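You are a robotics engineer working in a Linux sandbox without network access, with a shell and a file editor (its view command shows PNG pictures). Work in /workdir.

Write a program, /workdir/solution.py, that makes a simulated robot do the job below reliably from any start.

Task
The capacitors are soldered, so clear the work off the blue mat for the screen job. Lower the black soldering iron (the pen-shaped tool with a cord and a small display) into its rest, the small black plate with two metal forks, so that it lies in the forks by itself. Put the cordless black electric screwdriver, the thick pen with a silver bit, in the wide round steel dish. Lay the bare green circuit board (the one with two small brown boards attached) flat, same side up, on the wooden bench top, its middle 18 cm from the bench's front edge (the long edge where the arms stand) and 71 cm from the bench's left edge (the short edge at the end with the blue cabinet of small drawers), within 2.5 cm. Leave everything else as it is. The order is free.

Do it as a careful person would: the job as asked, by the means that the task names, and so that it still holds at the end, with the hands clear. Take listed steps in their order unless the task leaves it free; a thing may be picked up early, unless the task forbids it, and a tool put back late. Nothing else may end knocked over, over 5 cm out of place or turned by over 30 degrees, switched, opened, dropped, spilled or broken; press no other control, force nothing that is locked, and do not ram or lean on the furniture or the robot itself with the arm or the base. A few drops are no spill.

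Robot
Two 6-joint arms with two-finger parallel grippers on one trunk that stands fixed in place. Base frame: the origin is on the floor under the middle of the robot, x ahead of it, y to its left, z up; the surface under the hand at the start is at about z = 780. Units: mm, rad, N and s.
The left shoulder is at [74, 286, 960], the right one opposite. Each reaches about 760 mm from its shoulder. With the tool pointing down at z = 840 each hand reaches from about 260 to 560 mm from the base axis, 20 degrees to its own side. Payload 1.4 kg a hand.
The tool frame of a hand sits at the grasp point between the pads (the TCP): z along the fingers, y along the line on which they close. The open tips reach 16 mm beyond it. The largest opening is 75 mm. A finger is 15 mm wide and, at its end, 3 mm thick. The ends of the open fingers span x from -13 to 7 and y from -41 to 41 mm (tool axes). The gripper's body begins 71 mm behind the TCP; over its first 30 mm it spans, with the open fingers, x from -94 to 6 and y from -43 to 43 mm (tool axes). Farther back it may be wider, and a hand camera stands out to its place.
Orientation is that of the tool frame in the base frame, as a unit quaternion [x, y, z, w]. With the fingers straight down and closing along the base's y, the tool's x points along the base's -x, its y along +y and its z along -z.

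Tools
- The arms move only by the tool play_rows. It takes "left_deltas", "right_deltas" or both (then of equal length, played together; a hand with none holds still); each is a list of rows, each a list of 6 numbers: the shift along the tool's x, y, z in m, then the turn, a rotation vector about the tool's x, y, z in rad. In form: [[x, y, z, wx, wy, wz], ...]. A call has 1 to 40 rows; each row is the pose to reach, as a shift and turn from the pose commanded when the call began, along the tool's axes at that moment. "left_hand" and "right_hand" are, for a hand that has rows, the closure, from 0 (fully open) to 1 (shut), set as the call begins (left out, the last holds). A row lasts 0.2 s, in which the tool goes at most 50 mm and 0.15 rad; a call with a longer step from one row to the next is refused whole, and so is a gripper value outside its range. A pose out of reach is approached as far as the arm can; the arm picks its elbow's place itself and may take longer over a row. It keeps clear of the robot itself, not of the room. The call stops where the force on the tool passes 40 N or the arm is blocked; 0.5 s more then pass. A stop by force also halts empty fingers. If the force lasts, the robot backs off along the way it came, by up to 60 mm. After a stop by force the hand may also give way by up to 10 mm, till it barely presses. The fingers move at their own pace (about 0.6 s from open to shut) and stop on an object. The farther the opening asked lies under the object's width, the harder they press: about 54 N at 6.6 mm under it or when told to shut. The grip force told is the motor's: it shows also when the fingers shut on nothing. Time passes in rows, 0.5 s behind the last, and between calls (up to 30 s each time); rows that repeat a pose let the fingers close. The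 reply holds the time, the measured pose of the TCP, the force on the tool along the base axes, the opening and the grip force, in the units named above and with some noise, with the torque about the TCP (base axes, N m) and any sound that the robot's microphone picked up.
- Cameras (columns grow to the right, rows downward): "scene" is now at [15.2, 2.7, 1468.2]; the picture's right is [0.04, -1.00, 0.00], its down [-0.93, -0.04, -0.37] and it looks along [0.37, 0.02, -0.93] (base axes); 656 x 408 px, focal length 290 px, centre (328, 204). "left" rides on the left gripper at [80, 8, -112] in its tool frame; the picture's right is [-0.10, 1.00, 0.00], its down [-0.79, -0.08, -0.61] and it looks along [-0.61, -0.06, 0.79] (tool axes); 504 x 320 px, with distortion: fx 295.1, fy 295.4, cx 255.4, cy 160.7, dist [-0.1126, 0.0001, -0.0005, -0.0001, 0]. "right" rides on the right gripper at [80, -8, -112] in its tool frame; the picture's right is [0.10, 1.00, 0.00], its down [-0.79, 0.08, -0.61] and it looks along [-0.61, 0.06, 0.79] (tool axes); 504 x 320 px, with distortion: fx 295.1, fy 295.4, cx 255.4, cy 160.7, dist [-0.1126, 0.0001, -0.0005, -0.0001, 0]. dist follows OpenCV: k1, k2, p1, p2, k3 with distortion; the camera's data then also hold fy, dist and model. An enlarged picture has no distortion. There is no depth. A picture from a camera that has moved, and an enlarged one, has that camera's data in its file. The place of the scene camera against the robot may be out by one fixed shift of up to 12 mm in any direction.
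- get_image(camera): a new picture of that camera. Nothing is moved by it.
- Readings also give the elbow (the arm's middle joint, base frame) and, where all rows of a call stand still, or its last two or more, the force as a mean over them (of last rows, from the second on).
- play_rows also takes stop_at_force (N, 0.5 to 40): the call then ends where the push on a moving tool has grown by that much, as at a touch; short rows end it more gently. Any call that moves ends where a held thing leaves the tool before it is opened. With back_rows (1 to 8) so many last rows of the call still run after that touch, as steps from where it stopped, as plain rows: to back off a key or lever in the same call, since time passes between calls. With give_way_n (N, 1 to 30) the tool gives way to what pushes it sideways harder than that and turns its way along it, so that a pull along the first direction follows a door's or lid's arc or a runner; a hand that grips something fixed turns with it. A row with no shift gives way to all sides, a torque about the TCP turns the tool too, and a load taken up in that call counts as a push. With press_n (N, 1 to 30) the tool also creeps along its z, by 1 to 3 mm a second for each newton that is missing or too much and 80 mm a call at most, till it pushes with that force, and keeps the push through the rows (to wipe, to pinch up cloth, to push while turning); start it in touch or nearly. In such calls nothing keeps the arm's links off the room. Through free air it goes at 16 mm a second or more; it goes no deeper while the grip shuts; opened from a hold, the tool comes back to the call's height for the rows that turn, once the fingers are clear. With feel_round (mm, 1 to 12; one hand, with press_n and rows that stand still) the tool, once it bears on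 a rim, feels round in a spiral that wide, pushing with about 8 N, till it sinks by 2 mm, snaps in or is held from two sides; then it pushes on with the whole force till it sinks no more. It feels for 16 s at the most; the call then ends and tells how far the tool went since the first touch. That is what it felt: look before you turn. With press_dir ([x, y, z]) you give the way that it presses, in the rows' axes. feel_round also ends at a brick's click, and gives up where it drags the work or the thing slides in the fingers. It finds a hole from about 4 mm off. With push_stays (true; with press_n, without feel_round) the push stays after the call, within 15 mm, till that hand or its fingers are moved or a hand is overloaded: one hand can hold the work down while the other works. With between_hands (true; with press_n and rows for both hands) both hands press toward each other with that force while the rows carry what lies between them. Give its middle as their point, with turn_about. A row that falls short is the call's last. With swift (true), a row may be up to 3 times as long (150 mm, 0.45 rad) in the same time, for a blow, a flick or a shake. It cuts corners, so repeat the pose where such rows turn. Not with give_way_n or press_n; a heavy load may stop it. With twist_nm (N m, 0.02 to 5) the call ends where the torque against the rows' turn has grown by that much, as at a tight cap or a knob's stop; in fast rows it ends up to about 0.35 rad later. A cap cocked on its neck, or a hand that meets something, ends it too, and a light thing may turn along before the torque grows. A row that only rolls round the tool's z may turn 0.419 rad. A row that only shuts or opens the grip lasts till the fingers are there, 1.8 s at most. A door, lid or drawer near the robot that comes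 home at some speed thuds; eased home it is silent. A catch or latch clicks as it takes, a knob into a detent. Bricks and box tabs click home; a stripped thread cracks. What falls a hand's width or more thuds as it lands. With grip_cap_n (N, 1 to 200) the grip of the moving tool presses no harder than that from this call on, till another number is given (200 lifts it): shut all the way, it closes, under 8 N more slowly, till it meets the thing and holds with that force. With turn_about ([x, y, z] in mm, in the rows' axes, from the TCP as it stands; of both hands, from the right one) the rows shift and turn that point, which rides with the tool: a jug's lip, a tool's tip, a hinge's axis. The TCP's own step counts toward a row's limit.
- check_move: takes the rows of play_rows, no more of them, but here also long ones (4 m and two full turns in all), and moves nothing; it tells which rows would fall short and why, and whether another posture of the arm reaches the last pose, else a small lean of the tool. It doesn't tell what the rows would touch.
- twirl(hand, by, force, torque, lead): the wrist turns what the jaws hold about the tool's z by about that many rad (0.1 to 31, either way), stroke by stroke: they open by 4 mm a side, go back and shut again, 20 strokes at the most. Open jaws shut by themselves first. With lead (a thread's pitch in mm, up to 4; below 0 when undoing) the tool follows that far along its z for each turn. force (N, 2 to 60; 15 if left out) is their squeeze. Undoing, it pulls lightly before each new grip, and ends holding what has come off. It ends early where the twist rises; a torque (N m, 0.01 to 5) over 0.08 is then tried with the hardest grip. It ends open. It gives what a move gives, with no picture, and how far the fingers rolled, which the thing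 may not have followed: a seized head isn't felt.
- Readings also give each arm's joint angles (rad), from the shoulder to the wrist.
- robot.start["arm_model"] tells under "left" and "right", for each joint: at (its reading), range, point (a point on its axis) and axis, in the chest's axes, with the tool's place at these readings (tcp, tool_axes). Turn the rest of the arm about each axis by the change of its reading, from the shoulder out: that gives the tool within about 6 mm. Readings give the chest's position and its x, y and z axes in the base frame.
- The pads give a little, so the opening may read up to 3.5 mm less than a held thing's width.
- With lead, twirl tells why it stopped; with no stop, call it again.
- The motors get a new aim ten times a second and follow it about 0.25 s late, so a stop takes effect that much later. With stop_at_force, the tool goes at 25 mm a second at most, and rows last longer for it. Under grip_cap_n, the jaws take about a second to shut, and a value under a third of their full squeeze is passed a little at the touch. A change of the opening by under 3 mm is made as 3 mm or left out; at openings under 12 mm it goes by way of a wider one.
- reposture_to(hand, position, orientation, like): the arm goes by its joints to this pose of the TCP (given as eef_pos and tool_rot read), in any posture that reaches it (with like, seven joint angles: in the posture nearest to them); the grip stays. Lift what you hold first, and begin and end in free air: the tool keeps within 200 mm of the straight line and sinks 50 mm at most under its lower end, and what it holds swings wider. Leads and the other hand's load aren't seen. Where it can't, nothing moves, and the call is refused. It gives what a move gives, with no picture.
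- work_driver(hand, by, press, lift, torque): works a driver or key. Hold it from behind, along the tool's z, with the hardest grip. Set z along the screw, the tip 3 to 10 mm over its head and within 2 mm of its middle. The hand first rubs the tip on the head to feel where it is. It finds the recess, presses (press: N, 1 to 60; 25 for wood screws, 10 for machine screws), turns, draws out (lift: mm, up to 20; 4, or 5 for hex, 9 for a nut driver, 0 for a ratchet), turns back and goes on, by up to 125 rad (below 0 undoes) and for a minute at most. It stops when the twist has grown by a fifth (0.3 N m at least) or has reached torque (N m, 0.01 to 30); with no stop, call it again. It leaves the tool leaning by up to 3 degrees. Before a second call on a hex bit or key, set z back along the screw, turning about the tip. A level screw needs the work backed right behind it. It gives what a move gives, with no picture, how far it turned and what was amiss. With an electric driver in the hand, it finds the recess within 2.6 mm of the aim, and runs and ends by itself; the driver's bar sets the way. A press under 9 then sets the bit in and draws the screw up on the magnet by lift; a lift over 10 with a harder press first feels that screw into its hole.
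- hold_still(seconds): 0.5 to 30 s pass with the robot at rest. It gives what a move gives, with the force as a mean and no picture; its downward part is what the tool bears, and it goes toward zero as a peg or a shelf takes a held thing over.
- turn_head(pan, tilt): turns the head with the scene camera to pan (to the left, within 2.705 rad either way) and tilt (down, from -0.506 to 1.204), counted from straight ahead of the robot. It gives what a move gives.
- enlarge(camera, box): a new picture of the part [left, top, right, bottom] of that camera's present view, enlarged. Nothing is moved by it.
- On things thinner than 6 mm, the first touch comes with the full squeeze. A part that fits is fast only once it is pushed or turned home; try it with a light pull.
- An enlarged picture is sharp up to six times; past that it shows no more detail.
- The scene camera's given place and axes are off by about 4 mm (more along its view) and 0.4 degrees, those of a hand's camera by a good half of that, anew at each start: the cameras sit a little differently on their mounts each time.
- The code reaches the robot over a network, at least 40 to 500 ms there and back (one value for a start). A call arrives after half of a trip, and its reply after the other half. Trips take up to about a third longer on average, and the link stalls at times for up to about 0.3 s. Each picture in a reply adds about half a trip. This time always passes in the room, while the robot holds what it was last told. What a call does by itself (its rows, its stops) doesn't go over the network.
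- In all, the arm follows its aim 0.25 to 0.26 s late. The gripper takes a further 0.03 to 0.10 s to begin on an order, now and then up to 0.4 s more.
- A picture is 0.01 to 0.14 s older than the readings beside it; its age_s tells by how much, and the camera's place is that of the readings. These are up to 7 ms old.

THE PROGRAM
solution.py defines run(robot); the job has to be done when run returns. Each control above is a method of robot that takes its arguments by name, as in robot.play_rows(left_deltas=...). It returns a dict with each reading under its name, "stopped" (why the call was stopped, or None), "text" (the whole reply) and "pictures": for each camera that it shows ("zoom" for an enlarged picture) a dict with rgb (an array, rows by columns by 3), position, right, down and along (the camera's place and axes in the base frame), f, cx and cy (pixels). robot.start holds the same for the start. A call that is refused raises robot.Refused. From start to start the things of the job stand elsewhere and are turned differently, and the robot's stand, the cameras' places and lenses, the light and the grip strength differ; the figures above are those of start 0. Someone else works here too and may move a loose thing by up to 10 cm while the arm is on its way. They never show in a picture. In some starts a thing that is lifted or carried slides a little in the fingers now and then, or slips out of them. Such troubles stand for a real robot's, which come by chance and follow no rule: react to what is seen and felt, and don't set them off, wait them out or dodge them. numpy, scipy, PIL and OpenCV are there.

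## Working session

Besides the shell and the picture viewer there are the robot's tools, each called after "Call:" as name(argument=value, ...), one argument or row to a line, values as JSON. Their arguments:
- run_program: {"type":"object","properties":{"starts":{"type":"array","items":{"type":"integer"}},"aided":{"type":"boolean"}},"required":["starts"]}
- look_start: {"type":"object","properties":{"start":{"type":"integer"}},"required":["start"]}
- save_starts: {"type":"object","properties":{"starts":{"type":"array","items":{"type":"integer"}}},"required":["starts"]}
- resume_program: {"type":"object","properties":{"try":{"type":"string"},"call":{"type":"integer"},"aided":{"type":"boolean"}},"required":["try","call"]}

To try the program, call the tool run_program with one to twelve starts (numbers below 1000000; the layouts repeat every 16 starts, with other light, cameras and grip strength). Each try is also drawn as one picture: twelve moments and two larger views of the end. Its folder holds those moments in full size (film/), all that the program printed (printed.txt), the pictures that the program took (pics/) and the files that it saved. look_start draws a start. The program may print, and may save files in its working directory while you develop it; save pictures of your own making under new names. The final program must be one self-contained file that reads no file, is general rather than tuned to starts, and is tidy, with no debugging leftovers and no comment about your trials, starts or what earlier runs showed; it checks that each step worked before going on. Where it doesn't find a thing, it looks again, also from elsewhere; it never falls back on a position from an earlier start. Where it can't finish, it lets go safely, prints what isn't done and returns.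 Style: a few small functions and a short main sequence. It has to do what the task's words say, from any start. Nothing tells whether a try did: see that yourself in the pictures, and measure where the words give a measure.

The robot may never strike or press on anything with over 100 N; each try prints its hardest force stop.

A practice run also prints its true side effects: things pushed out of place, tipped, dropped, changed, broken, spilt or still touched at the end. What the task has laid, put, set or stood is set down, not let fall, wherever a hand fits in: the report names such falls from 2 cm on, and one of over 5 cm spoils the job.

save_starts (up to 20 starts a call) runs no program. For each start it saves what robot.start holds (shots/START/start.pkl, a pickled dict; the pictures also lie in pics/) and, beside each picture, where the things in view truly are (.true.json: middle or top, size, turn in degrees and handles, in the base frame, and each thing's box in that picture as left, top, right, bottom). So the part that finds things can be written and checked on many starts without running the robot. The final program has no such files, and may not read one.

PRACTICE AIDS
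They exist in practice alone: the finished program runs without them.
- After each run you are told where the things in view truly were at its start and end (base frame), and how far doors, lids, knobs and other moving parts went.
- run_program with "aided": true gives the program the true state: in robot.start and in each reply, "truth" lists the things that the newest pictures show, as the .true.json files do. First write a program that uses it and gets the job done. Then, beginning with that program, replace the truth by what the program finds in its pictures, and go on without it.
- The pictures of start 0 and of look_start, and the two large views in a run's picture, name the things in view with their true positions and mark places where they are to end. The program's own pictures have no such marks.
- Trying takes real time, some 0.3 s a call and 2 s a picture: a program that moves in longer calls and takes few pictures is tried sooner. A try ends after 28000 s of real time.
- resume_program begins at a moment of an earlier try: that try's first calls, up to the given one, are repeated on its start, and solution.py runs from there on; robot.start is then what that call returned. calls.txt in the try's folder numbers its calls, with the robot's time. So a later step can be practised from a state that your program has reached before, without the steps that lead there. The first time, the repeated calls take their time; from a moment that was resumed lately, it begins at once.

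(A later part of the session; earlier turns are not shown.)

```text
left go [553.  97. 839.] -> [552.9  97.4 836.9] [-0.6 -0.1 -0.4] F [-3.8, 1.9, 0.1] gap 37.9 q [0.401, 0.705, 0.0, 1.539, 0.326, 1.829, 1.026] None []
left go [553.  97. 839.] -> [552.5  96.7 838.3] [0.3 0.  0.1] F [-7.8, 4.2, 0.7] gap 37.9 q [0.408, 0.709, 0.0, 1.525, 0.347, 1.85, 1.035] None []

start 2: the program ran to its end; ended at 56 s after 45 calls; force stops 0; side effects: none; picture: runs/005_start2/film.png
truly, at the start (base frame, mm): soldering iron middle [519.0, -50.0, 797.0], turned -89.0 degrees; soldering iron cradle top [410.0, -170.0, 806.0], turned -90.0 degrees; electric screwdriver middle [552.0, -74.0, 790.0], turned -135.0 degrees; steel parts dish middle [259.0, -62.0, 801.0], turned 135.0 degrees; green circuit board middle [560.0, 87.0, 789.0], turned -55.0 degrees; workbench front strip top [305.0, 50.0, 780.0], turned -90.0 degrees; soldering iron rest middle [410.0, -170.0, 802.0], turned -90.0 degrees; brown power board middle [491.0, 115.0, 792.0], turned to -0.0 degrees (shut -12.0, open 35.0); four-wire ribbon middle [508.0, 121.0, 788.0], turned to 0.0 degrees (shut -35.0, open 5.0); wire nippers middle [582.0, -105.0, 786.0], turned -90.0 degrees; brown headphone board middle [520.0, 152.0, 786.0], turned to 0.0 degrees (shut -30.0, open 30.0); nippers handle middle [598.0, -141.0, 788.0], turned to -0.0 degrees (shut 0.0, open 21.0); tester key middle [495.0, 316.0, 807.0], slid to -0.0 (shut 0.0, open 2.0); narrow sorting mat middle [610.0, -226.0, 782.0], turned -90.0 degrees; volume wheel middle [591.0, 108.0, 790.0], turned to -0.0 degrees (shut 0.0, open 240.0); tester spring contact middle [476.0, 365.0, 790.0], slid to -0.0 (shut 0.0, open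 2.0)
truly, at the end (base frame, mm): soldering iron middle [519.0, -50.0, 797.0], turned -89.0 degrees; soldering iron cradle top [410.0, -170.0, 806.0], turned -90.0 degrees; electric screwdriver middle [552.0, -74.0, 790.0], turned -135.0 degrees; steel parts dish middle [259.0, -62.0, 801.0], turned 135.0 degrees; green circuit board middle [560.0, 87.0, 789.0], turned -55.0 degrees; workbench front strip top [305.0, 50.0, 780.0], turned -90.0 degrees; old 100 F capacitor c5 middle [571.0, 97.0, 788.0], turned -55.0 degrees; old 100 F capacitor c6 middle [575.0, 91.0, 788.0], turned -55.0 degrees; old 10 F capacitor c4 middle [530.0, 66.0, 788.0], turned -55.0 degrees; volume wheel middle [591.0, 108.0, 790.0], turned to -0.0 degrees (shut 0.0, open 240.0); old 10 F capacitor c3 middle [534.0, 59.0, 789.0], turned -55.0 degrees; four-wire ribbon middle [508.0, 121.0, 788.0], turned to 0.0 degrees (shut -35.0, open 5.0); old 33 F capacitor c7 middle [494.0, 110.0, 792.0], turned -49.0 degrees; old 1 F capacitor c2 middle [579.0, 48.0, 788.0], turned -55.0 degrees; brown power board middle [491.0, 115.0, 792.0], turned to -0.0 degrees (shut -12.0, open 35.0); brown headphone board middle [520.0, 152.0, 786.0], turned to 0.0 degrees (shut -30.0, open 30.0)
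truly, parts that move: brown power board turns from -12 (shut) to 35 (open) degrees: -0 at the start, -0 to -0 on the way, -0 at the end; four-wire ribbon turns from -35 (shut) to 5 (open) degrees: 0 at the start, 0 to 0 on the way, 0 at the end; brown headphone board turns from -30 (shut) to 30 (open) degrees: 0 at the start, 0 to 0 on the way, 0 at the end; nippers handle turns from 0 (shut) to 21 (open) degrees: -0 at the start, -0 to -0 on the way, -0 at the end; tester key slides from 0 (shut) to 2 (open) mm: -0 at the start, -0 to -0 on the way, -0 at the end; volume wheel turns from 0 (shut) to 240 (open) degrees: -0 at the start, -0 to -0 on the way, -0 at the end; tester spring contact slides from 0 (shut) to 2 (open) mm: -0 at the start, -0 to -0 on the way, -0 at the end; handheld battery drawer slides from 0 (shut) to 58 (open) mm: 0.1 at the start, 0.1 to 0.1 on the way, 0.1 at the end
.504, 0.726, 0.0, 1.215, 0.843, 1.452, -1.08] None []
right go [519. -72. 887.] -> [519.5 -70.8 886.6] [ 0.1 -0.1 -0. ] F [-5.0, -2.5, -0.8] gap 75.0 q [0.504, 0.74, 0.0, 1.201, 0.846, 1.464, -1.084] None []
right go [519. -72. 847.] -> [521.8 -69.9 851.4] [-0.2 -0.4  0.4] F [3.7, 2.1, 1.0] gap 34.1 q [0.504, 0.777, 0.0, 1.281, 0.726, 1.47, -1.091] None []
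right go [519. -72. 847.] -> [519.2 -72.8 845.1] [-0.2  0.1 -0. ] F [1.2, 1.0, 1.3] gap 34.1 q [0.503, 0.777, 0.0, 1.307, 0.71, 1.468, -1.086] None []
right go [545. -81. 850.] -> [544.4 -82.4 848.9] [-0.1 -0.2  0.1] F [-1.8, 0.3, 1.5] gap 34.1 q [0.398, 0.846, 0.0, 1.168, 0.682, 1.401, -0.353] None []
right go [545. -81. 850.] -> [544.4 -82.2 848.8] [-0.1 -0.2  0.1] F [-4.9, -1.7, -0.6] gap 34.1 q [0.398, 0.848, 0.0, 1.168, 0.684, 1.401, -0.351] None []
right go [ 410. -170.  892.] -> [ 412.6 -166.2  888.3] [ 0.6  0.9 -0.7] F [5.3, 1.0, -0.4] gap 34.1 q [0.391, 0.454, 0.0, 1.611, 1.018, 1.395, -1.161] None []
right go [ 410. -170.  892.] -> [ 409.3 -170.5  891.4] [-0.3  0.3 -0.1] F [7.0, 2.5, 0.2] gap 34.1 q [0.393, 0.431, 0.0, 1.634, 1.016, 1.412, -1.173] None []
right go [259. -62. 901.] -> [256.8 -63.2 900.4] [-0.3 -0.2  0.8] F [2.8, 3.2, 0.1] gap 34.1 q [0.876, 0.187, 0.0, 1.925, 0.857, 1.588, 0.073] None []
right go [259. -62. 901.] -> [257.5 -63.6 900.5] [-0.2 -0.  -0. ] F [0.8, 0.4, -0.9] gap 34.1 q [0.873, 0.187, 0.0, 1.925, 0.859, 1.588, 0.086] None []
right go [ 200 -450  990] -> [ 198.6 -448.   989.1] [ 0.4 -0.5 -0.3] F [-0.8, 2.0, -3.3] gap 34.1 q [-0.822, -0.098, 0.0, 1.883, 1.356, 1.559, -0.031] None []
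left go [400 200 930] -> [397.  200.3 934.1] [-0.4 -0.2 -0.2] F [-5.0, 1.3, -1.3] gap 75.0 q [0.274, 0.314, 0.0, 1.627, 1.026, 1.613, 0.269] None []
left go [400 200 930] -> [399.6 200.5 929.7] [ 0.1  0.1 -0.1] F [-4.1, 2.3, -0.7] gap 75.0 q [0.274, 0.333, 0.0, 1.618, 1.025, 1.618, 0.269] None []
left go [553.  97. 879.] -> [556.3  97.7 881.8] [ 0.5 -0.4  0.2] F [-5.9, 1.8, -0.8] gap 75.0 q [0.314, 0.721, 0.0, 1.312, 0.546, 1.203, -0.538] None []
left go [553.  97. 879.] -> [554.5  96.2 878.6] [-0.4 -0.1 -0.2] F [2.0, -0.3, 1.9] gap 75.0 q [0.312, 0.719, 0.0, 1.33, 0.531, 1.185, -0.536] None []
left go [553.  97. 839.] -> [553.4  97.9 840.4] [-0.  -0.2 -0.2] F [-6.0, 3.2, 0.4] gap 38.1 q [0.405, 0.702, 0.0, 1.531, 0.34, 1.841, 1.026] None []
left go [553.  97. 839.] -> [552.6  97.1 839.1] [-0.1  0.  -0. ] F [-8.8, 3.8, 0.7] gap 38.1 q [0.407, 0.705, 0.0, 1.529, 0.344, 1.843, 1.033] None []

start 3: the program ran to its end; ended at 66 s after 45 calls; force stops 0; side effects: none; picture: runs/005_start3/film.png
truly, at the start (base frame, mm): soldering iron middle [519.0, -50.0, 797.0], turned -89.0 degrees; soldering iron cradle top [410.0, -170.0, 806.0], turned -90.0 degrees; electric screwdriver middle [552.0, -74.0, 790.0], turned -135.0 degrees; steel parts dish middle [323.0, -4.0, 801.0], turned -89.0 degrees; green circuit board middle [560.0, 87.0, 789.0], turned -55.0 degrees; workbench front strip top [305.0, 50.0, 780.0], turned -90.0 degrees; soldering iron rest middle [410.0, -170.0, 802.0], turned -90.0 degrees; brown power board middle [491.0, 115.0, 792.0], turned to -0.0 degrees (shut -12.0, open 35.0); four-wire ribbon middle [508.0, 121.0, 788.0], turned to 0.0 degrees (shut -35.0, open 5.0); brown headphone board middle [520.0, 152.0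, 786.0], turned to 0.0 degrees (shut -30.0, open 30.0); wire nippers middle [582.0, -105.0, 786.0], turned -90.0 degrees; nippers handle middle [598.0, -141.0, 788.0], turned to -0.0 degrees (shut 0.0, open 21.0); narrow sorting mat middle [610.0, -226.0, 782.0], turned -90.0 degrees; volume wheel middle [591.0, 108.0, 790.0], turned to -0.0 degrees (shut 0.0, open 240.0); tester key middle [495.0, 316.0, 807.0], slid to -0.0 (shut 0.0, open 2.0); handheld battery drawer middle [540.0, -432.0, 788.0], slid to 0.1 (shut 0.0, open 58.0)
truly, at the end (base frame, mm): soldering iron middle [519.0, -50.0, 797.0], turned -89.0 degrees; soldering iron cradle top [410.0, -170.0, 806.0], turned -90.0 degrees; electric screwdriver middle [552.0, -74.0, 790.0], turned -135.0 degrees; steel parts dish middle [323.0, -4.0, 801.0], turned -89.0 degrees; green circuit board middle [560.0, 87.0, 789.0], turned -55.0 degrees; workbench front strip top [305.0, 50.0, 780.0], turned -90.0 degrees; old 100 F capacitor c5 middle [571.0, 97.0, 788.0], turned -55.0 degrees; old 100 F capacitor c6 middle [575.0, 91.0, 788.0], turned -55.0 degrees; volume wheel middle [591.0, 108.0, 790.0], turned to -0.0 degrees (shut 0.0, open 240.0); old 10 F capacitor c4 middle [530.0, 66.0, 788.0], turned -55.0 degrees; old 10 F capacitor c3 middle [534.0, 59.0, 789.0], turned -55.0 degrees; four-wire ribbon middle [508.0, 121.0, 788.0], turned to 0.0 degrees (shut -35.0, open 5.0); old 33 F capacitor c7 middle [494.0, 110.0, 792.0], turned -49.0 degrees; old 1 F capacitor c2 middle [579.0, 48.0, 788.0], turned -55.0 degrees; brown power board middle [491.0, 115.0, 792.0], turned to -0.0 degrees (shut -12.0, open 35.0); brown headphone board middle [520.0, 152.0, 786.0], turned to 0.0 degrees (shut -30.0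, open 30.0)
truly, parts that move: brown power board turns from -12 (shut) to 35 (open) degrees: -0 at the start, -0 to -0 on the way, -0 at the end; four-wire ribbon turns from -35 (shut) to 5 (open) degrees: 0 at the start, 0 to 0 on the way, 0 at the end; brown headphone board turns from -30 (shut) to 30 (open) degrees: 0 at the start, 0 to 0 on the way, 0 at the end; nippers handle turns from 0 (shut) to 21 (open) degrees: -0 at the start, -0 to -0 on the way, -0 at the end; volume wheel turns from 0 (shut) to 240 (open) degrees: -0 at the start, -0 to -0 on the way, -0 at the end; tester key slides from 0 (shut) to 2 (open) mm: -0 at the start, -0 to -0 on the way, -0 at the end; handheld battery drawer slides from 0 (shut) to 58 (open) mm: 0.1 at the start, 0.1 to 0.1 on the way, 0.1 at the end; tester spring contact slides from 0 (shut) to 2 (open) mm: -0 at the start, -0 to -0 on the way, -0 at the end
.1 q [0.497, 0.723, 0.0, 1.246, 0.827, 1.454, -1.086] None []
right go [519. -72. 887.] -> [521.5 -70.7 888.3] [ 0.2 -0.3  0.1] F [-4.7, -2.5, -1.3] gap 75.1 q [0.503, 0.74, 0.0, 1.196, 0.846, 1.466, -1.086] None []
right go [519. -72. 847.] -> [520.4 -70.2 852.5] [ 0.2 -0.5  0. ] F [0.0, -0.3, 1.8] gap 33.9 q [0.504, 0.766, 0.0, 1.297, 0.717, 1.466, -1.086] None []
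right go [519. -72. 847.] -> [518.9 -71.3 847.5] [-0.  -0.   0.2] F [0.7, 1.2, 1.7] gap 33.9 q [0.503, 0.77, 0.0, 1.307, 0.71, 1.464, -1.086] None []
right go [545. -81. 850.] -> [543.3 -81.9 847.1] [-0.4  0.3  0.2] F [0.1, -0.1, 0.6] gap 33.9 q [0.4, 0.857, 0.0, 1.154, 0.698, 1.405, -0.353] None []
right go [545. -81. 850.] -> [545.5 -81.2 849.5] [-0.2  0.1  0. ] F [-4.7, -2.3, 0.1] gap 33.9 q [0.4, 0.862, 0.0, 1.136, 0.707, 1.403, -0.351] None []
right go [ 410. -170.  892.] -> [ 412.8 -168.8  885.4] [ 0.3  0.5 -0.5] F [2.7, 1.3, -0.7] gap 33.9 q [0.389, 0.45, 0.0, 1.628, 1.0, 1.403, -1.168] None []
right go [ 410. -170.  892.] -> [ 409.8 -170.   891.2] [ 0.1  0.4 -0.4] F [3.3, 2.0, -0.2] gap 33.9 q [0.389, 0.433, 0.0, 1.632, 1.014, 1.407, -1.169] None []
right go [323.  -4. 901.] -> [319.5  -7.6 904.8] [ 0.3 -0.8  1. ] F [-3.7, -5.6, -0.1] gap 33.9 q [0.846, 0.476, 0.0, 1.515, 0.962, 1.585, 0.042] None []
right go [323.  -4. 901.] -> [323.6  -2.7 901.4] [-0.2  0.  -0.2] F [-3.8, -5.2, -1.1] gap 33.9 q [0.845, 0.518, 0.0, 1.466, 0.984, 1.583, 0.061] None []
right go [ 200 -450  990] -> [ 196.9 -449.6  991.1] [-0.4  0.2 -0.2] F [-1.1, 1.5, -2.2] gap 33.9 q [-0.817, -0.099, 0.0, 1.876, 1.361, 1.578, -0.028] None []
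left go [400 200 930] -> [402.1 201.3 932. ] [-0.  -0.1  0.6] F [-2.8, 1.8, -1.3] gap 75.1 q [0.271, 0.337, 0.0, 1.606, 1.03, 1.62, 0.276] None []
left go [400 200 930] -> [404.1 201.1 931.9] [-0.1 -0.6 -0. ] F [-3.7, 0.8, 0.3] gap 75.1 q [0.271, 0.337, 0.0, 1.606, 1.021, 1.618, 0.265] None []
left go [553.  97. 879.] -> [550.1 100.5 878.1] [0.7 0.5 0.1] F [-6.1, 1.5, -1.5] gap 75.1 q [0.312, 0.71, 0.0, 1.339, 0.55, 1.199, -0.541] None []
left go [553.  97. 879.] -> [554.8  96.4 878.9] [ 0.  -0.2 -0.3] F [-5.2, 2.3, -0.5] gap 75.1 q [0.314, 0.723, 0.0, 1.325, 0.536, 1.192, -0.541] None []
left go [553.  97. 839.] -> [552.9  96.1 840.3] [-0.6 -0.2 -0.5] F [-4.4, 2.1, 0.3] gap 38.0 q [0.403, 0.7, 0.0, 1.534, 0.333, 1.829, 1.026] None []
left go [553.  97. 839.] -> [553.1  96.1 839.3] [ 0.1 -0.3  0.2] F [-3.9, 2.3, 0.9] gap 38.0 q [0.408, 0.707, 0.0, 1.527, 0.342, 1.848, 1.035] None []

start 4: the program ran to its end; ended at 48 s after 45 calls; force stops 0; side effects: none; picture: runs/005_start4/film.png
truly, at the start (base frame, mm): soldering iron middle [519.0, -50.0, 797.0], turned -89.0 degrees; soldering iron cradle top [410.0, -170.0, 806.0], turned -90.0 degrees; electric screwdriver middle [552.0, -74.0, 790.0], turned -135.0 degrees; steel parts dish middle [248.0, 18.0, 801.0], turned 108.0 degrees; green circuit board middle [560.0, 87.0, 789.0], turned -55.0 degrees; workbench front strip top [305.0, 50.0, 780.0], turned -90.0 degrees; soldering iron rest middle [410.0, -170.0, 802.0], turned -90.0 degrees; brown power board middle [491.0, 115.0, 792.0], turned to -0.0 degrees (shut -12.0, open 35.0); four-wire ribbon middle [508.0, 121.0, 788.0], turned to 0.0 degrees (shut -35.0, open 5.0); brown headphone board middle [520.0, 152.0, 786.0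], turned to 0.0 degrees (shut -30.0, open 30.0); wire nippers middle [582.0, -105.0, 786.0], turned -90.0 degrees; nippers handle middle [598.0, -141.0, 788.0], turned to -0.0 degrees (shut 0.0, open 21.0); tester key middle [495.0, 316.0, 807.0], slid to -0.0 (shut 0.0, open 2.0); narrow sorting mat middle [610.0, -226.0, 782.0], turned -90.0 degrees; volume wheel middle [591.0, 108.0, 790.0], turned to -0.0 degrees (shut 0.0, open 240.0); tester spring contact middle [476.0, 365.0, 790.0], slid to -0.0 (shut 0.0, open 2.0)
truly, at the end (base frame, mm): soldering iron middle [519.0, -50.0, 797.0], turned -89.0 degrees; soldering iron cradle top [410.0, -170.0, 806.0], turned -90.0 degrees; electric screwdriver middle [552.0, -74.0, 790.0], turned -135.0 degrees; steel parts dish middle [248.0, 18.0, 801.0], turned 108.0 degrees; green circuit board middle [560.0, 87.0, 789.0], turned -55.0 degrees; workbench front strip top [305.0, 50.0, 780.0], turned -90.0 degrees; old 100 F capacitor c5 middle [571.0, 97.0, 788.0], turned -55.0 degrees; old 100 F capacitor c6 middle [575.0, 91.0, 788.0], turned -55.0 degrees; volume wheel middle [591.0, 108.0, 790.0], turned to -0.0 degrees (shut 0.0, open 240.0); old 10 F capacitor c4 middle [530.0, 66.0, 788.0], turned -55.0 degrees; old 10 F capacitor c3 middle [534.0, 59.0, 789.0], turned -55.0 degrees; four-wire ribbon middle [508.0, 121.0, 788.0], turned to 0.0 degrees (shut -35.0, open 5.0); old 1 F capacitor c2 middle [579.0, 48.0, 788.0], turned -55.0 degrees; old 33 F capacitor c7 middle [494.0, 110.0, 792.0], turned -49.0 degrees; brown power board middle [491.0, 115.0, 792.0], turned to -0.0 degrees (shut -12.0, open 35.0); brown headphone board middle [520.0, 152.0, 786.0], turned to 0.0 degrees (shut -30.0, open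 30.0)
truly, parts that move: brown power board turns from -12 (shut) to 35 (open) degrees: -0 at the start, -0 to -0 on the way, -0 at the end; four-wire ribbon turns from -35 (shut) to 5 (open) degrees: 0 at the start, 0 to 0 on the way, 0 at the end; brown headphone board turns from -30 (shut) to 30 (open) degrees: 0 at the start, 0 to 0 on the way, 0 at the end; nippers handle turns from 0 (shut) to 21 (open) degrees: -0 at the start, -0 to -0 on the way, -0 at the end; tester key slides from 0 (shut) to 2 (open) mm: -0 at the start, -0 to -0 on the way, -0 at the end; volume wheel turns from 0 (shut) to 240 (open) degrees: -0 at the start, -0 to -0 on the way, -0 at the end; tester spring contact slides from 0 (shut) to 2 (open) mm: -0 at the start, -0 to -0 on the way, -0 at the end; handheld battery drawer slides from 0 (shut) to 58 (open) mm: 0.1 at the start, 0.1 to 0.1 on the way, 0.1 at the end
q [0.501, 0.724, 0.0, 1.227, 0.836, 1.456, -1.084] None []
right go [519. -72. 887.] -> [521.3 -70.4 888.5] [ 0.3 -0.2  0.1] F [-4.9, -3.9, -0.5] gap 75.0 q [0.501, 0.742, 0.0, 1.194, 0.848, 1.459, -1.086] None []
right go [519. -72. 847.] -> [519.2 -70.7 850.3] [ 0.2 -0.4  0.2] F [0.2, -0.3, 0.5] gap 33.6 q [0.503, 0.763, 0.0, 1.312, 0.705, 1.463, -1.087] None []
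right go [519. -72. 847.] -> [517.4 -72.8 843.9] [-0.4  0.5  0.2] F [-3.5, -1.5, 1.6] gap 33.6 q [0.503, 0.775, 0.0, 1.311, 0.712, 1.464, -1.086] None []
right go [545. -81. 850.] -> [545.4 -78.6 850.7] [-0.8 -0.4  0.5] F [-5.7, -1.9, -0.5] gap 33.6 q [0.407, 0.859, 0.0, 1.14, 0.702, 1.412, -0.354] None []
right go [545. -81. 850.] -> [546.4 -80.7 850.6] [ 0.  -0.1 -0.2] F [0.2, -0.9, 0.9] gap 33.6 q [0.398, 0.857, 0.0, 1.141, 0.7, 1.4, -0.346] None []
right go [ 410. -170.  892.] -> [ 409.4 -170.   885.1] [ 0.5  0.7 -0.7] F [3.6, 2.3, -0.1] gap 33.6 q [0.386, 0.44, 0.0, 1.646, 0.995, 1.396, -1.168] None []
right go [ 410. -170.  892.] -> [ 406.1 -172.5  888.6] [-0.3  1.1 -0.2] F [0.1, -0.9, -2.4] gap 33.6 q [0.387, 0.433, 0.0, 1.644, 1.018, 1.407, -1.175] None []
right go [248.  18. 901.] -> [249.4  16.6 904.3] [ 0.5 -1.2  1.1] F [-0.6, -3.4, -0.1] gap 33.6 q [1.028, 0.387, 0.0, 1.646, 0.918, 1.623, 0.22] None []
right go [248.  18. 901.] -> [248.7  17.4 901.7] [-0.  -0.6 -0.3] F [-2.9, -6.2, -1.4] gap 33.6 q [1.028, 0.405, 0.0, 1.634, 0.93, 1.621, 0.243] None []
right go [ 200 -450  990] -> [ 197.7 -446.7  990.1] [-0.4  0.3 -0.5] F [-1.8, 2.9, -2.0] gap 33.6 q [-0.808, -0.103, 0.0, 1.883, 1.36, 1.58, -0.014] None []
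left go [400 200 930] -> [399.3 201.1 932.3] [-0.7  0.   0.6] F [-4.3, 1.7, -0.9] gap 75.0 q [0.267, 0.323, 0.0, 1.621, 1.025, 1.607, 0.276] None []
left go [400 200 930] -> [401. 200. 931.] [ 0.2 -0.4  0. ] F [-2.0, 0.8, 0.4] gap 75.0 q [0.276, 0.33, 0.0, 1.618, 1.021, 1.623, 0.272] None []
left go [553.  97. 879.] -> [550.5  98.2 878.6] [ 0.6  0.5 -0.1] F [-5.9, 1.5, -1.0] gap 75.0 q [0.314, 0.714, 0.0, 1.333, 0.55, 1.196, -0.541] None []
left go [553.  97. 879.] -> [553.2  96.5 879.3] [ 0.1 -0.1 -0.3] F [-5.7, 1.4, 0.7] gap 75.0 q [0.314, 0.716, 0.0, 1.33, 0.538, 1.19, -0.541] None []
left go [553.  97. 839.] -> [556.2  95.4 839.8] [-0.6 -0.7 -0.6] F [-2.1, 2.2, 0.8] gap 38.0 q [0.403, 0.707, 0.0, 1.531, 0.321, 1.833, 1.023] None []
left go [553.  97. 839.] -> [553.6  96.  838.9] [0.  0.1 0.3] F [-2.7, 3.0, -0.3] gap 38.0 q [0.408, 0.712, 0.0, 1.515, 0.354, 1.848, 1.037] None []

start 5: the program ran to its end; ended at 55 s after 45 calls; force stops 0; side effects: none; picture: runs/005_start5/film.png
truly, at the start (base frame, mm): soldering iron middle [519.0, 0.0, 797.0], turned -89.0 degrees; soldering iron cradle top [410.0, -120.0, 806.0], turned -90.0 degrees; electric screwdriver middle [552.0, -24.0, 790.0], turned -135.0 degrees; steel parts dish middle [314.0, 65.0, 801.0], turned 174.0 degrees; green circuit board middle [560.0, 137.0, 789.0], turned -55.0 degrees; workbench front strip top [305.0, 100.0, 780.0], turned -90.0 degrees; soldering iron rest middle [410.0, -120.0, 802.0], turned -90.0 degrees; brown power board middle [491.0, 165.0, 792.0], turned to -0.0 degrees (shut -12.0, open 35.0); four-wire ribbon middle [508.0, 171.0, 788.0], turned to 0.0 degrees (shut -35.0, open 5.0); brown headphone board middle [520.0, 202.0, 786.0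], turned to 0.0 degrees (shut -30.0, open 30.0); tester key middle [495.0, 366.0, 807.0], slid to -0.0 (shut 0.0, open 2.0); volume wheel middle [591.0, 158.0, 790.0], turned to -0.0 degrees (shut 0.0, open 240.0); tester spring contact middle [476.0, 415.0, 790.0], slid to -0.0 (shut 0.0, open 2.0); wire nippers middle [582.0, -55.0, 786.0], turned -90.0 degrees; parts tester middle [514.0, 390.0, 793.0], turned -90.0 degrees; large silicone mat middle [622.0, 104.0, 783.0], turned -90.0 degrees
truly, at the end (base frame, mm): soldering iron middle [519.0, 0.0, 797.0], turned -89.0 degrees; soldering iron cradle top [410.0, -120.0, 806.0], turned -90.0 degrees; electric screwdriver middle [552.0, -24.0, 790.0], turned -135.0 degrees; steel parts dish middle [314.0, 65.0, 801.0], turned 174.0 degrees; green circuit board middle [560.0, 137.0, 789.0], turned -55.0 degrees; workbench front strip top [305.0, 100.0, 780.0], turned -90.0 degrees; old 100 F capacitor c5 middle [571.0, 147.0, 788.0], turned -55.0 degrees; old 100 F capacitor c6 middle [575.0, 141.0, 788.0], turned -55.0 degrees; old 10 F capacitor c4 middle [530.0, 116.0, 788.0], turned -55.0 degrees; old 10 F capacitor c3 middle [534.0, 109.0, 789.0], turned -55.0 degrees; volume wheel middle [591.0, 158.0, 790.0], turned to -0.0 degrees (shut 0.0, open 240.0); four-wire ribbon middle [508.0, 171.0, 788.0], turned to 0.0 degrees (shut -35.0, open 5.0); old 1 F capacitor c2 middle [579.0, 98.0, 788.0], turned -55.0 degrees; old 33 F capacitor c7 middle [494.0, 160.0, 792.0], turned -49.0 degrees; brown power board middle [491.0, 165.0, 792.0], turned to -0.0 degrees (shut -12.0, open 35.0); old 100 F capacitor c1 middle [614.0, 124.0, 789.0], turned -55.0 degrees
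truly, parts that move: brown power board turns from -12 (shut) to 35 (open) degrees: -0 at the start, -0 to -0 on the way, -0 at the end; four-wire ribbon turns from -35 (shut) to 5 (open) degrees: 0 at the start, 0 to 0 on the way, 0 at the end; brown headphone board turns from -30 (shut) to 30 (open) degrees: 0 at the start, 0 to 0 on the way, 0 at the end; tester key slides from 0 (shut) to 2 (open) mm: -0 at the start, -0 to -0 on the way, -0 at the end; volume wheel turns from 0 (shut) to 240 (open) degrees: -0 at the start, -0 to -0 on the way, -0 at the end; tester spring contact slides from 0 (shut) to 2 (open) mm: -0 at the start, -0 to -0 on the way, -0 at the end; nippers handle turns from 0 (shut) to 21 (open) degrees: -0 at the start, -0 to -0 on the way, -0 at the end; handheld battery drawer slides from 0 (shut) to 58 (open) mm: 0.1 at the start, 0.1 to 0.1 on the way, 0.1 at the end
.852, 0.0, 0.991, 0.923, 1.489, -0.995] None []
right go [519. -22. 887.] -> [519.2 -20.9 885.9] [ 0.1 -0.1  0.2] F [-5.9, -3.3, -0.5] gap 75.0 q [0.59, 0.866, 0.0, 0.984, 0.929, 1.492, -1.005] None []
right go [519. -22. 847.] -> [520.2 -22.8 845.3] [-0.3 -0.   0. ] F [-2.4, -0.4, 0.2] gap 33.6 q [0.588, 0.892, 0.0, 1.1, 0.792, 1.497, -1.004] None []
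right go [519. -22. 847.] -> [519.5 -21.9 844.8] [-0.2 -0.   0.1] F [3.5, 1.0, 0.3] gap 33.6 q [0.59, 0.892, 0.0, 1.101, 0.789, 1.496, -1.004] None []
right go [545. -31. 850.] -> [542.6 -31.5 854. ] [-0.3  0.   0.4] F [-8.9, -3.9, -0.7] gap 33.6 q [0.489, 0.949, 0.0, 0.962, 0.78, 1.438, -0.274] None []
right go [545. -31. 850.] -> [545.3 -30.1 851.5] [-0.1 -0.1  0.2] F [-2.7, -1.6, 0.1] gap 33.6 q [0.489, 0.963, 0.0, 0.946, 0.778, 1.438, -0.269] None []
right go [ 410. -120.  892.] -> [ 411.8 -119.   881.2] [ 0.5  0.5 -1. ] F [3.5, 1.8, 0.6] gap 33.6 q [0.503, 0.525, 0.0, 1.534, 0.998, 1.408, -1.044] None []
right go [ 410. -120.  892.] -> [ 406.  -122.1  889.2] [-0.3  0.9 -0. ] F [-0.1, -0.1, -2.6] gap 33.6 q [0.508, 0.506, 0.0, 1.532, 1.035, 1.417, -1.058] None []
right go [314.  65. 901.] -> [314.7  65.7 912.1] [ 0.9 -1.2  0.9] F [-3.2, -4.9, -1.5] gap 33.6 q [0.96, 0.695, 0.0, 1.141, 1.108, 1.606, 0.155] None []
right go [314.  65. 901.] -> [314.7  65.1 902.1] [-0.2 -0.2  0.2] F [0.0, -0.6, 0.2] gap 33.6 q [0.958, 0.726, 0.0, 1.127, 1.117, 1.606, 0.168] None []
right go [ 200 -450  990] -> [ 194.9 -447.   986.3] [-0.7  0.2 -0.9] F [-1.7, 2.4, -2.8] gap 33.6 q [-0.817, -0.115, 0.0, 1.908, 1.342, 1.581, -0.016] None []
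left go [400 200 930] -> [395.2 202.2 933.4] [-0.1 -0.1 -0.2] F [-1.5, 2.1, 0.3] gap 75.0 q [0.272, 0.309, 0.0, 1.637, 1.025, 1.614, 0.265] None []
left go [400 200 930] -> [399.9 201.1 928.9] [ 0.1  0.  -0.2] F [-3.5, 2.6, -1.2] gap 75.0 q [0.272, 0.332, 0.0, 1.625, 1.018, 1.618, 0.265] None []
left go [553. 147. 879.] -> [554.1 144.4 880.9] [-0.1  0.2  0.2] F [-5.4, 0.1, -0.7] gap 75.0 q [0.216, 0.677, 0.0, 1.384, 0.562, 1.141, -0.623] None []
left go [553. 147. 879.] -> [557.  145.7 881.9] [ 0.  -0.6 -0.1] F [-0.3, -0.3, 2.5] gap 75.0 q [0.213, 0.677, 0.0, 1.384, 0.552, 1.14, -0.632] None []
left go [553. 147. 839.] -> [554.2 150.2 837.8] [-0.2 -0.3 -0.3] F [-7.6, 2.6, -0.5] gap 38.0 q [0.293, 0.642, 0.0, 1.651, 0.255, 1.778, 0.932] None []
left go [553. 147. 839.] -> [553.4 147.  837.6] [-0.3 -0.1  0. ] F [-3.4, 2.5, -0.2] gap 38.0 q [0.3, 0.644, 0.0, 1.644, 0.265, 1.782, 0.944] None []

start 6: the program ran to its end; ended at 50 s after 45 calls; force stops 0; side effects: none; picture: runs/005_start6/film.png
truly, at the start (base frame, mm): soldering iron middle [569.0, -100.0, 797.0], turned -89.0 degrees; soldering iron cradle top [460.0, -220.0, 806.0], turned -90.0 degrees; electric screwdriver middle [602.0, -124.0, 790.0], turned -135.0 degrees; steel parts dish middle [305.0, -57.0, 801.0], turned -98.0 degrees; green circuit board middle [610.0, 37.0, 789.0], turned -55.0 degrees; workbench front strip top [355.0, 0.0, 780.0], turned -90.0 degrees; soldering iron rest middle [460.0, -220.0, 802.0], turned -90.0 degrees; brown power board middle [541.0, 65.0, 792.0], turned to -0.0 degrees (shut -12.0, open 35.0); four-wire ribbon middle [558.0, 71.0, 788.0], turned to 0.0 degrees (shut -35.0, open 5.0); brown headphone board middle [570.0, 102.0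, 786.0], turned to 0.0 degrees (shut -30.0, open 30.0); tester key middle [545.0, 266.0, 807.0], slid to -0.0 (shut 0.0, open 2.0); wire nippers middle [632.0, -155.0, 786.0], turned -90.0 degrees; tester spring contact middle [526.0, 315.0, 790.0], slid to -0.0 (shut 0.0, open 2.0); nippers handle middle [648.0, -191.0, 788.0], turned to -0.0 degrees (shut 0.0, open 21.0); parts tester middle [564.0, 290.0, 793.0], turned -90.0 degrees; narrow sorting mat middle [660.0, -276.0, 782.0], turned -90.0 degrees
truly, at the end (base frame, mm): soldering iron middle [569.0, -100.0, 797.0], turned -89.0 degrees; soldering iron cradle top [460.0, -220.0, 806.0], turned -90.0 degrees; electric screwdriver middle [602.0, -124.0, 790.0], turned -135.0 degrees; steel parts dish middle [305.0, -57.0, 801.0], turned -98.0 degrees; green circuit board middle [610.0, 37.0, 789.0], turned -55.0 degrees; workbench front strip top [355.0, 0.0, 780.0], turned -90.0 degrees; old 100 F capacitor c5 middle [621.0, 47.0, 788.0], turned -55.0 degrees; old 100 F capacitor c6 middle [625.0, 41.0, 788.0], turned -55.0 degrees; volume wheel middle [641.0, 58.0, 790.0], turned to -0.0 degrees (shut 0.0, open 240.0); old 10 F capacitor c4 middle [580.0, 16.0, 788.0], turned -55.0 degrees; old 10 F capacitor c3 middle [584.0, 9.0, 789.0], turned -55.0 degrees; four-wire ribbon middle [558.0, 71.0, 788.0], turned to 0.0 degrees (shut -35.0, open 5.0); old 33 F capacitor c7 middle [544.0, 60.0, 792.0], turned -49.0 degrees; brown power board middle [541.0, 65.0, 792.0], turned to -0.0 degrees (shut -12.0, open 35.0); old 1 F capacitor c2 middle [629.0, -2.0, 788.0], turned -55.0 degrees; brown headphone board middle [570.0, 102.0, 786.0], turned to 0.0 degrees (shut -30.0, open 30.0)
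truly, parts that move: brown power board turns from -12 (shut) to 35 (open) degrees: -0 at the start, -0 to -0 on the way, -0 at the end; four-wire ribbon turns from -35 (shut) to 5 (open) degrees: 0 at the start, 0 to 0 on the way, 0 at the end; brown headphone board turns from -30 (shut) to 30 (open) degrees: 0 at the start, 0 to 0 on the way, 0 at the end; tester key slides from 0 (shut) to 2 (open) mm: -0 at the start, -0 to -0 on the way, -0 at the end; tester spring contact slides from 0 (shut) to 2 (open) mm: -0 at the start, -0 to -0 on the way, -0 at the end; nippers handle turns from 0 (shut) to 21 (open) degrees: -0 at the start, -0 to -0 on the way, -0 at the end; handheld battery drawer slides from 0 (shut) to 58 (open) mm: 0.1 at the start, 0.1 to 0.1 on the way, 0.1 at the end; tweezers leg turns from 0 (shut) to 4 (open) degrees: -0 at the start, -0 to -0 on the way, -0 at the end
948, 1.414, -1.21] None []
right go [ 569. -122.  887.] -> [ 568.1 -121.4  886.1] [0.3 0.1 0.4] F [-9.4, -3.3, -1.2] gap 75.1 q [0.365, 0.859, 0.0, 0.991, 0.955, 1.412, -1.218] None []
right go [ 569. -122.  847.] -> [ 571.6 -120.5  852.2] [ 0.1 -0.   0.3] F [6.1, 2.2, 0.8] gap 34.0 q [0.365, 0.895, 0.0, 1.063, 0.846, 1.415, -1.218] None []
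right go [ 569. -122.  847.] -> [ 565.6 -122.5  836.5] [-0.4  1.1  0.3] F [3.6, 0.6, 0.1] gap 34.0 q [0.367, 0.901, 0.0, 1.112, 0.813, 1.415, -1.218] None []
right go [ 595. -131.  850.] -> [ 597.5 -127.5  855.9] [-0.3 -1.7  0.1] F [-6.9, -1.3, 1.1] gap 34.0 q [0.283, 1.014, 0.0, 0.836, 0.846, 1.361, -0.463] None []
right go [ 595. -131.  850.] -> [ 594.4 -131.5  849.3] [ 0.1  0.4 -0.1] F [-11.1, -2.3, -0.6] gap 34.0 q [0.274, 1.038, 0.0, 0.806, 0.883, 1.346, -0.461] None []
right go [ 460. -220.  892.] -> [ 461.9 -218.8  887.8] [ 0.5  0.9 -0.4] F [6.1, 1.9, 0.4] gap 34.0 q [0.229, 0.585, 0.0, 1.414, 1.115, 1.389, -1.33] None []
right go [ 460. -220.  892.] -> [ 458.  -220.7  889.9] [-0.1  0.7 -0. ] F [5.2, 0.3, -0.5] gap 34.0 q [0.23, 0.564, 0.0, 1.438, 1.112, 1.4, -1.333] None []
right go [305. -57. 901.] -> [302.2 -58.4 898.5] [-0.3 -0.3  0.3] F [2.0, 2.7, 0.0] gap 34.0 q [0.789, 0.311, 0.0, 1.775, 0.881, 1.58, -0.003] None []
right go [305. -57. 901.] -> [303.4 -59.  900.3] [-0.3 -0.4  0.2] F [1.1, 1.7, -1.2] gap 34.0 q [0.785, 0.311, 0.0, 1.768, 0.887, 1.578, -0.005] None []
right go [ 200 -450  990] -> [ 201.6 -449.5  987.9] [-0.3 -0.6 -0.5] F [-2.3, 3.2, -0.9] gap 34.0 q [-0.813, -0.094, 0.0, 1.881, 1.344, 1.566, -0.019] None []
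left go [400 200 930] -> [401.8 200.  934.7] [-0.7 -0.4  0.4] F [-0.4, 0.1, 0.0] gap 75.1 q [0.269, 0.326, 0.0, 1.606, 1.03, 1.609, 0.274] None []
left go [400 200 930] -> [401.1 199.5 932.9] [-0.1 -0.4  0.1] F [-1.6, 0.1, 1.1] gap 75.1 q [0.276, 0.328, 0.0, 1.613, 1.026, 1.62, 0.272] None []
left go [603.  47. 879.] -> [597.3  46.6 877.5] [ 0.4 -0.2  0.1] F [-8.2, 3.4, -0.8] gap 75.1 q [0.38, 1.007, 0.0, 0.817, 0.738, 1.234, -0.48] None []
left go [603.  47. 879.] -> [602.6  45.5 879.8] [ 0.   0.2 -0.1] F [-9.7, 3.0, -0.9] gap 75.1 q [0.377, 1.059, 0.0, 0.707, 0.801, 1.223, -0.48] None []
left go [603.  47. 839.] -> [604.9  49.8 837.1] [-0.4  0.3 -1. ] F [-3.0, 1.2, -0.3] gap 38.1 q [0.445, 0.993, 0.0, 1.009, 0.583, 1.848, 1.056] None []
left go [603.  47. 839.] -> [602.1  46.3 837.2] [ 0.   0.2 -0.1] F [-5.4, 3.6, -0.3] gap 38.1 q [0.457, 0.993, 0.0, 1.007, 0.593, 1.869, 1.077] None []

start 7: the program ran to its end; ended at 58 s after 45 calls; force stops 0; side effects: none; picture: runs/005_start7/film.png
truly, at the start (base frame, mm): soldering iron middle [519.0, 0.0, 797.0], turned -89.0 degrees; soldering iron cradle top [410.0, -120.0, 806.0], turned -90.0 degrees; electric screwdriver middle [552.0, -24.0, 790.0], turned -135.0 degrees; steel parts dish middle [261.0, -20.0, 801.0], turned 85.0 degrees; green circuit board middle [560.0, 137.0, 789.0], turned -55.0 degrees; workbench front strip top [305.0, 100.0, 780.0], turned -90.0 degrees; soldering iron rest middle [410.0, -120.0, 802.0], turned -90.0 degrees; brown power board middle [491.0, 165.0, 792.0], turned to -0.0 degrees (shut -12.0, open 35.0); four-wire ribbon middle [508.0, 171.0, 788.0], turned to 0.0 degrees (shut -35.0, open 5.0); brown headphone board middle [520.0, 202.0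, 786.0], turned to 0.0 degrees (shut -30.0, open 30.0); tester key middle [495.0, 366.0, 807.0], slid to -0.0 (shut 0.0, open 2.0); volume wheel middle [591.0, 158.0, 790.0], turned to -0.0 degrees (shut 0.0, open 240.0); tester spring contact middle [476.0, 415.0, 790.0], slid to -0.0 (shut 0.0, open 2.0); wire nippers middle [582.0, -55.0, 786.0], turned -90.0 degrees; parts tester middle [514.0, 390.0, 793.0], turned -90.0 degrees; large silicone mat middle [622.0, 104.0, 783.0], turned -90.0 degrees
truly, at the end (base frame, mm): soldering iron middle [519.0, 0.0, 797.0], turned -89.0 degrees; soldering iron cradle top [410.0, -120.0, 806.0], turned -90.0 degrees; electric screwdriver middle [552.0, -24.0, 790.0], turned -135.0 degrees; steel parts dish middle [261.0, -20.0, 801.0], turned 85.0 degrees; green circuit board middle [560.0, 137.0, 789.0], turned -55.0 degrees; workbench front strip top [305.0, 100.0, 780.0], turned -90.0 degrees; old 100 F capacitor c5 middle [571.0, 147.0, 788.0], turned -55.0 degrees; old 100 F capacitor c6 middle [575.0, 141.0, 788.0], turned -55.0 degrees; volume wheel middle [591.0, 158.0, 790.0], turned to -0.0 degrees (shut 0.0, open 240.0); old 10 F capacitor c4 middle [530.0, 116.0, 788.0], turned -55.0 degrees; old 10 F capacitor c3 middle [534.0, 109.0, 789.0], turned -55.0 degrees; four-wire ribbon middle [508.0, 171.0, 788.0], turned to 0.0 degrees (shut -35.0, open 5.0); old 33 F capacitor c7 middle [494.0, 160.0, 792.0], turned -49.0 degrees; old 1 F capacitor c2 middle [579.0, 98.0, 788.0], turned -55.0 degrees; brown power board middle [491.0, 165.0, 792.0], turned to -0.0 degrees (shut -12.0, open 35.0); brown headphone board middle [520.0, 202.0, 786.0], turned to 0.0 degrees (shut -30.0, open 30.0)
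truly, parts that move: brown power board turns from -12 (shut) to 35 (open) degrees: -0 at the start, -0 to -0 on the way, -0 at the end; four-wire ribbon turns from -35 (shut) to 5 (open) degrees: 0 at the start, 0 to 0 on the way, 0 at the end; brown headphone board turns from -30 (shut) to 30 (open) degrees: 0 at the start, 0 to 0 on the way, 0 at the end; tester key slides from 0 (shut) to 2 (open) mm: -0 at the start, -0 to -0 on the way, -0 at the end; volume wheel turns from 0 (shut) to 240 (open) degrees: -0 at the start, -0 to -0 on the way, -0 at the end; tester spring contact slides from 0 (shut) to 2 (open) mm: -0 at the start, -0 to -0 on the way, -0 at the end; nippers handle turns from 0 (shut) to 21 (open) degrees: -0 at the start, -0 to -0 on the way, -0 at the end; handheld battery drawer slides from 0 (shut) to 58 (open) mm: 0.1 at the start, 0.1 to 0.1 on the way, 0.1 at the end
[0.59, 0.864, 0.0, 0.963, 0.941, 1.484, -1.002] None []
right go [519. -22. 887.] -> [520.5 -20.8 888.4] [ 0.3 -0.4  0.2] F [0.6, -0.6, 1.1] gap 75.0 q [0.59, 0.864, 0.0, 0.981, 0.93, 1.494, -1.005] None []
right go [519. -22. 847.] -> [518.7 -21.4 849.3] [-0.1 -0.3  0.2] F [1.9, 1.1, 1.5] gap 34.2 q [0.593, 0.881, 0.0, 1.103, 0.794, 1.499, -1.004] None []
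right go [519. -22. 847.] -> [518.5 -22.2 846.3] [-0.2  0.1  0.2] F [-2.1, -2.3, 0.6] gap 34.2 q [0.59, 0.887, 0.0, 1.103, 0.794, 1.497, -1.004] None []
right go [545. -31. 850.] -> [541.9 -32.6 845.9] [-0.7  0.3 -0. ] F [-6.7, -3.6, -0.3] gap 34.2 q [0.49, 0.958, 0.0, 0.974, 0.766, 1.445, -0.269] None []
right go [545. -31. 850.] -> [544.7 -30.3 848.4] [-0.2 -0.   0.1] F [-3.1, -1.6, -0.2] gap 34.2 q [0.489, 0.965, 0.0, 0.951, 0.771, 1.44, -0.269] None []
right go [ 410. -120.  892.] -> [ 412.9 -120.3  886.6] [ 0.6  0.6 -0.8] F [4.9, 2.4, 0.5] gap 34.2 q [0.497, 0.524, 0.0, 1.515, 1.021, 1.405, -1.054] None []
right go [ 410. -120.  892.] -> [ 409.9 -120.1  892.1] [ 0.1  0.3 -0.1] F [3.5, 2.0, -0.6] gap 34.2 q [0.506, 0.508, 0.0, 1.517, 1.035, 1.414, -1.058] None []
right go [261. -20. 901.] -> [259.2 -22.8 897.8] [-0.5  0.2  0.8] F [3.8, 4.0, 0.6] gap 34.2 q [0.942, 0.319, 0.0, 1.768, 0.892, 1.597, 0.141] None []
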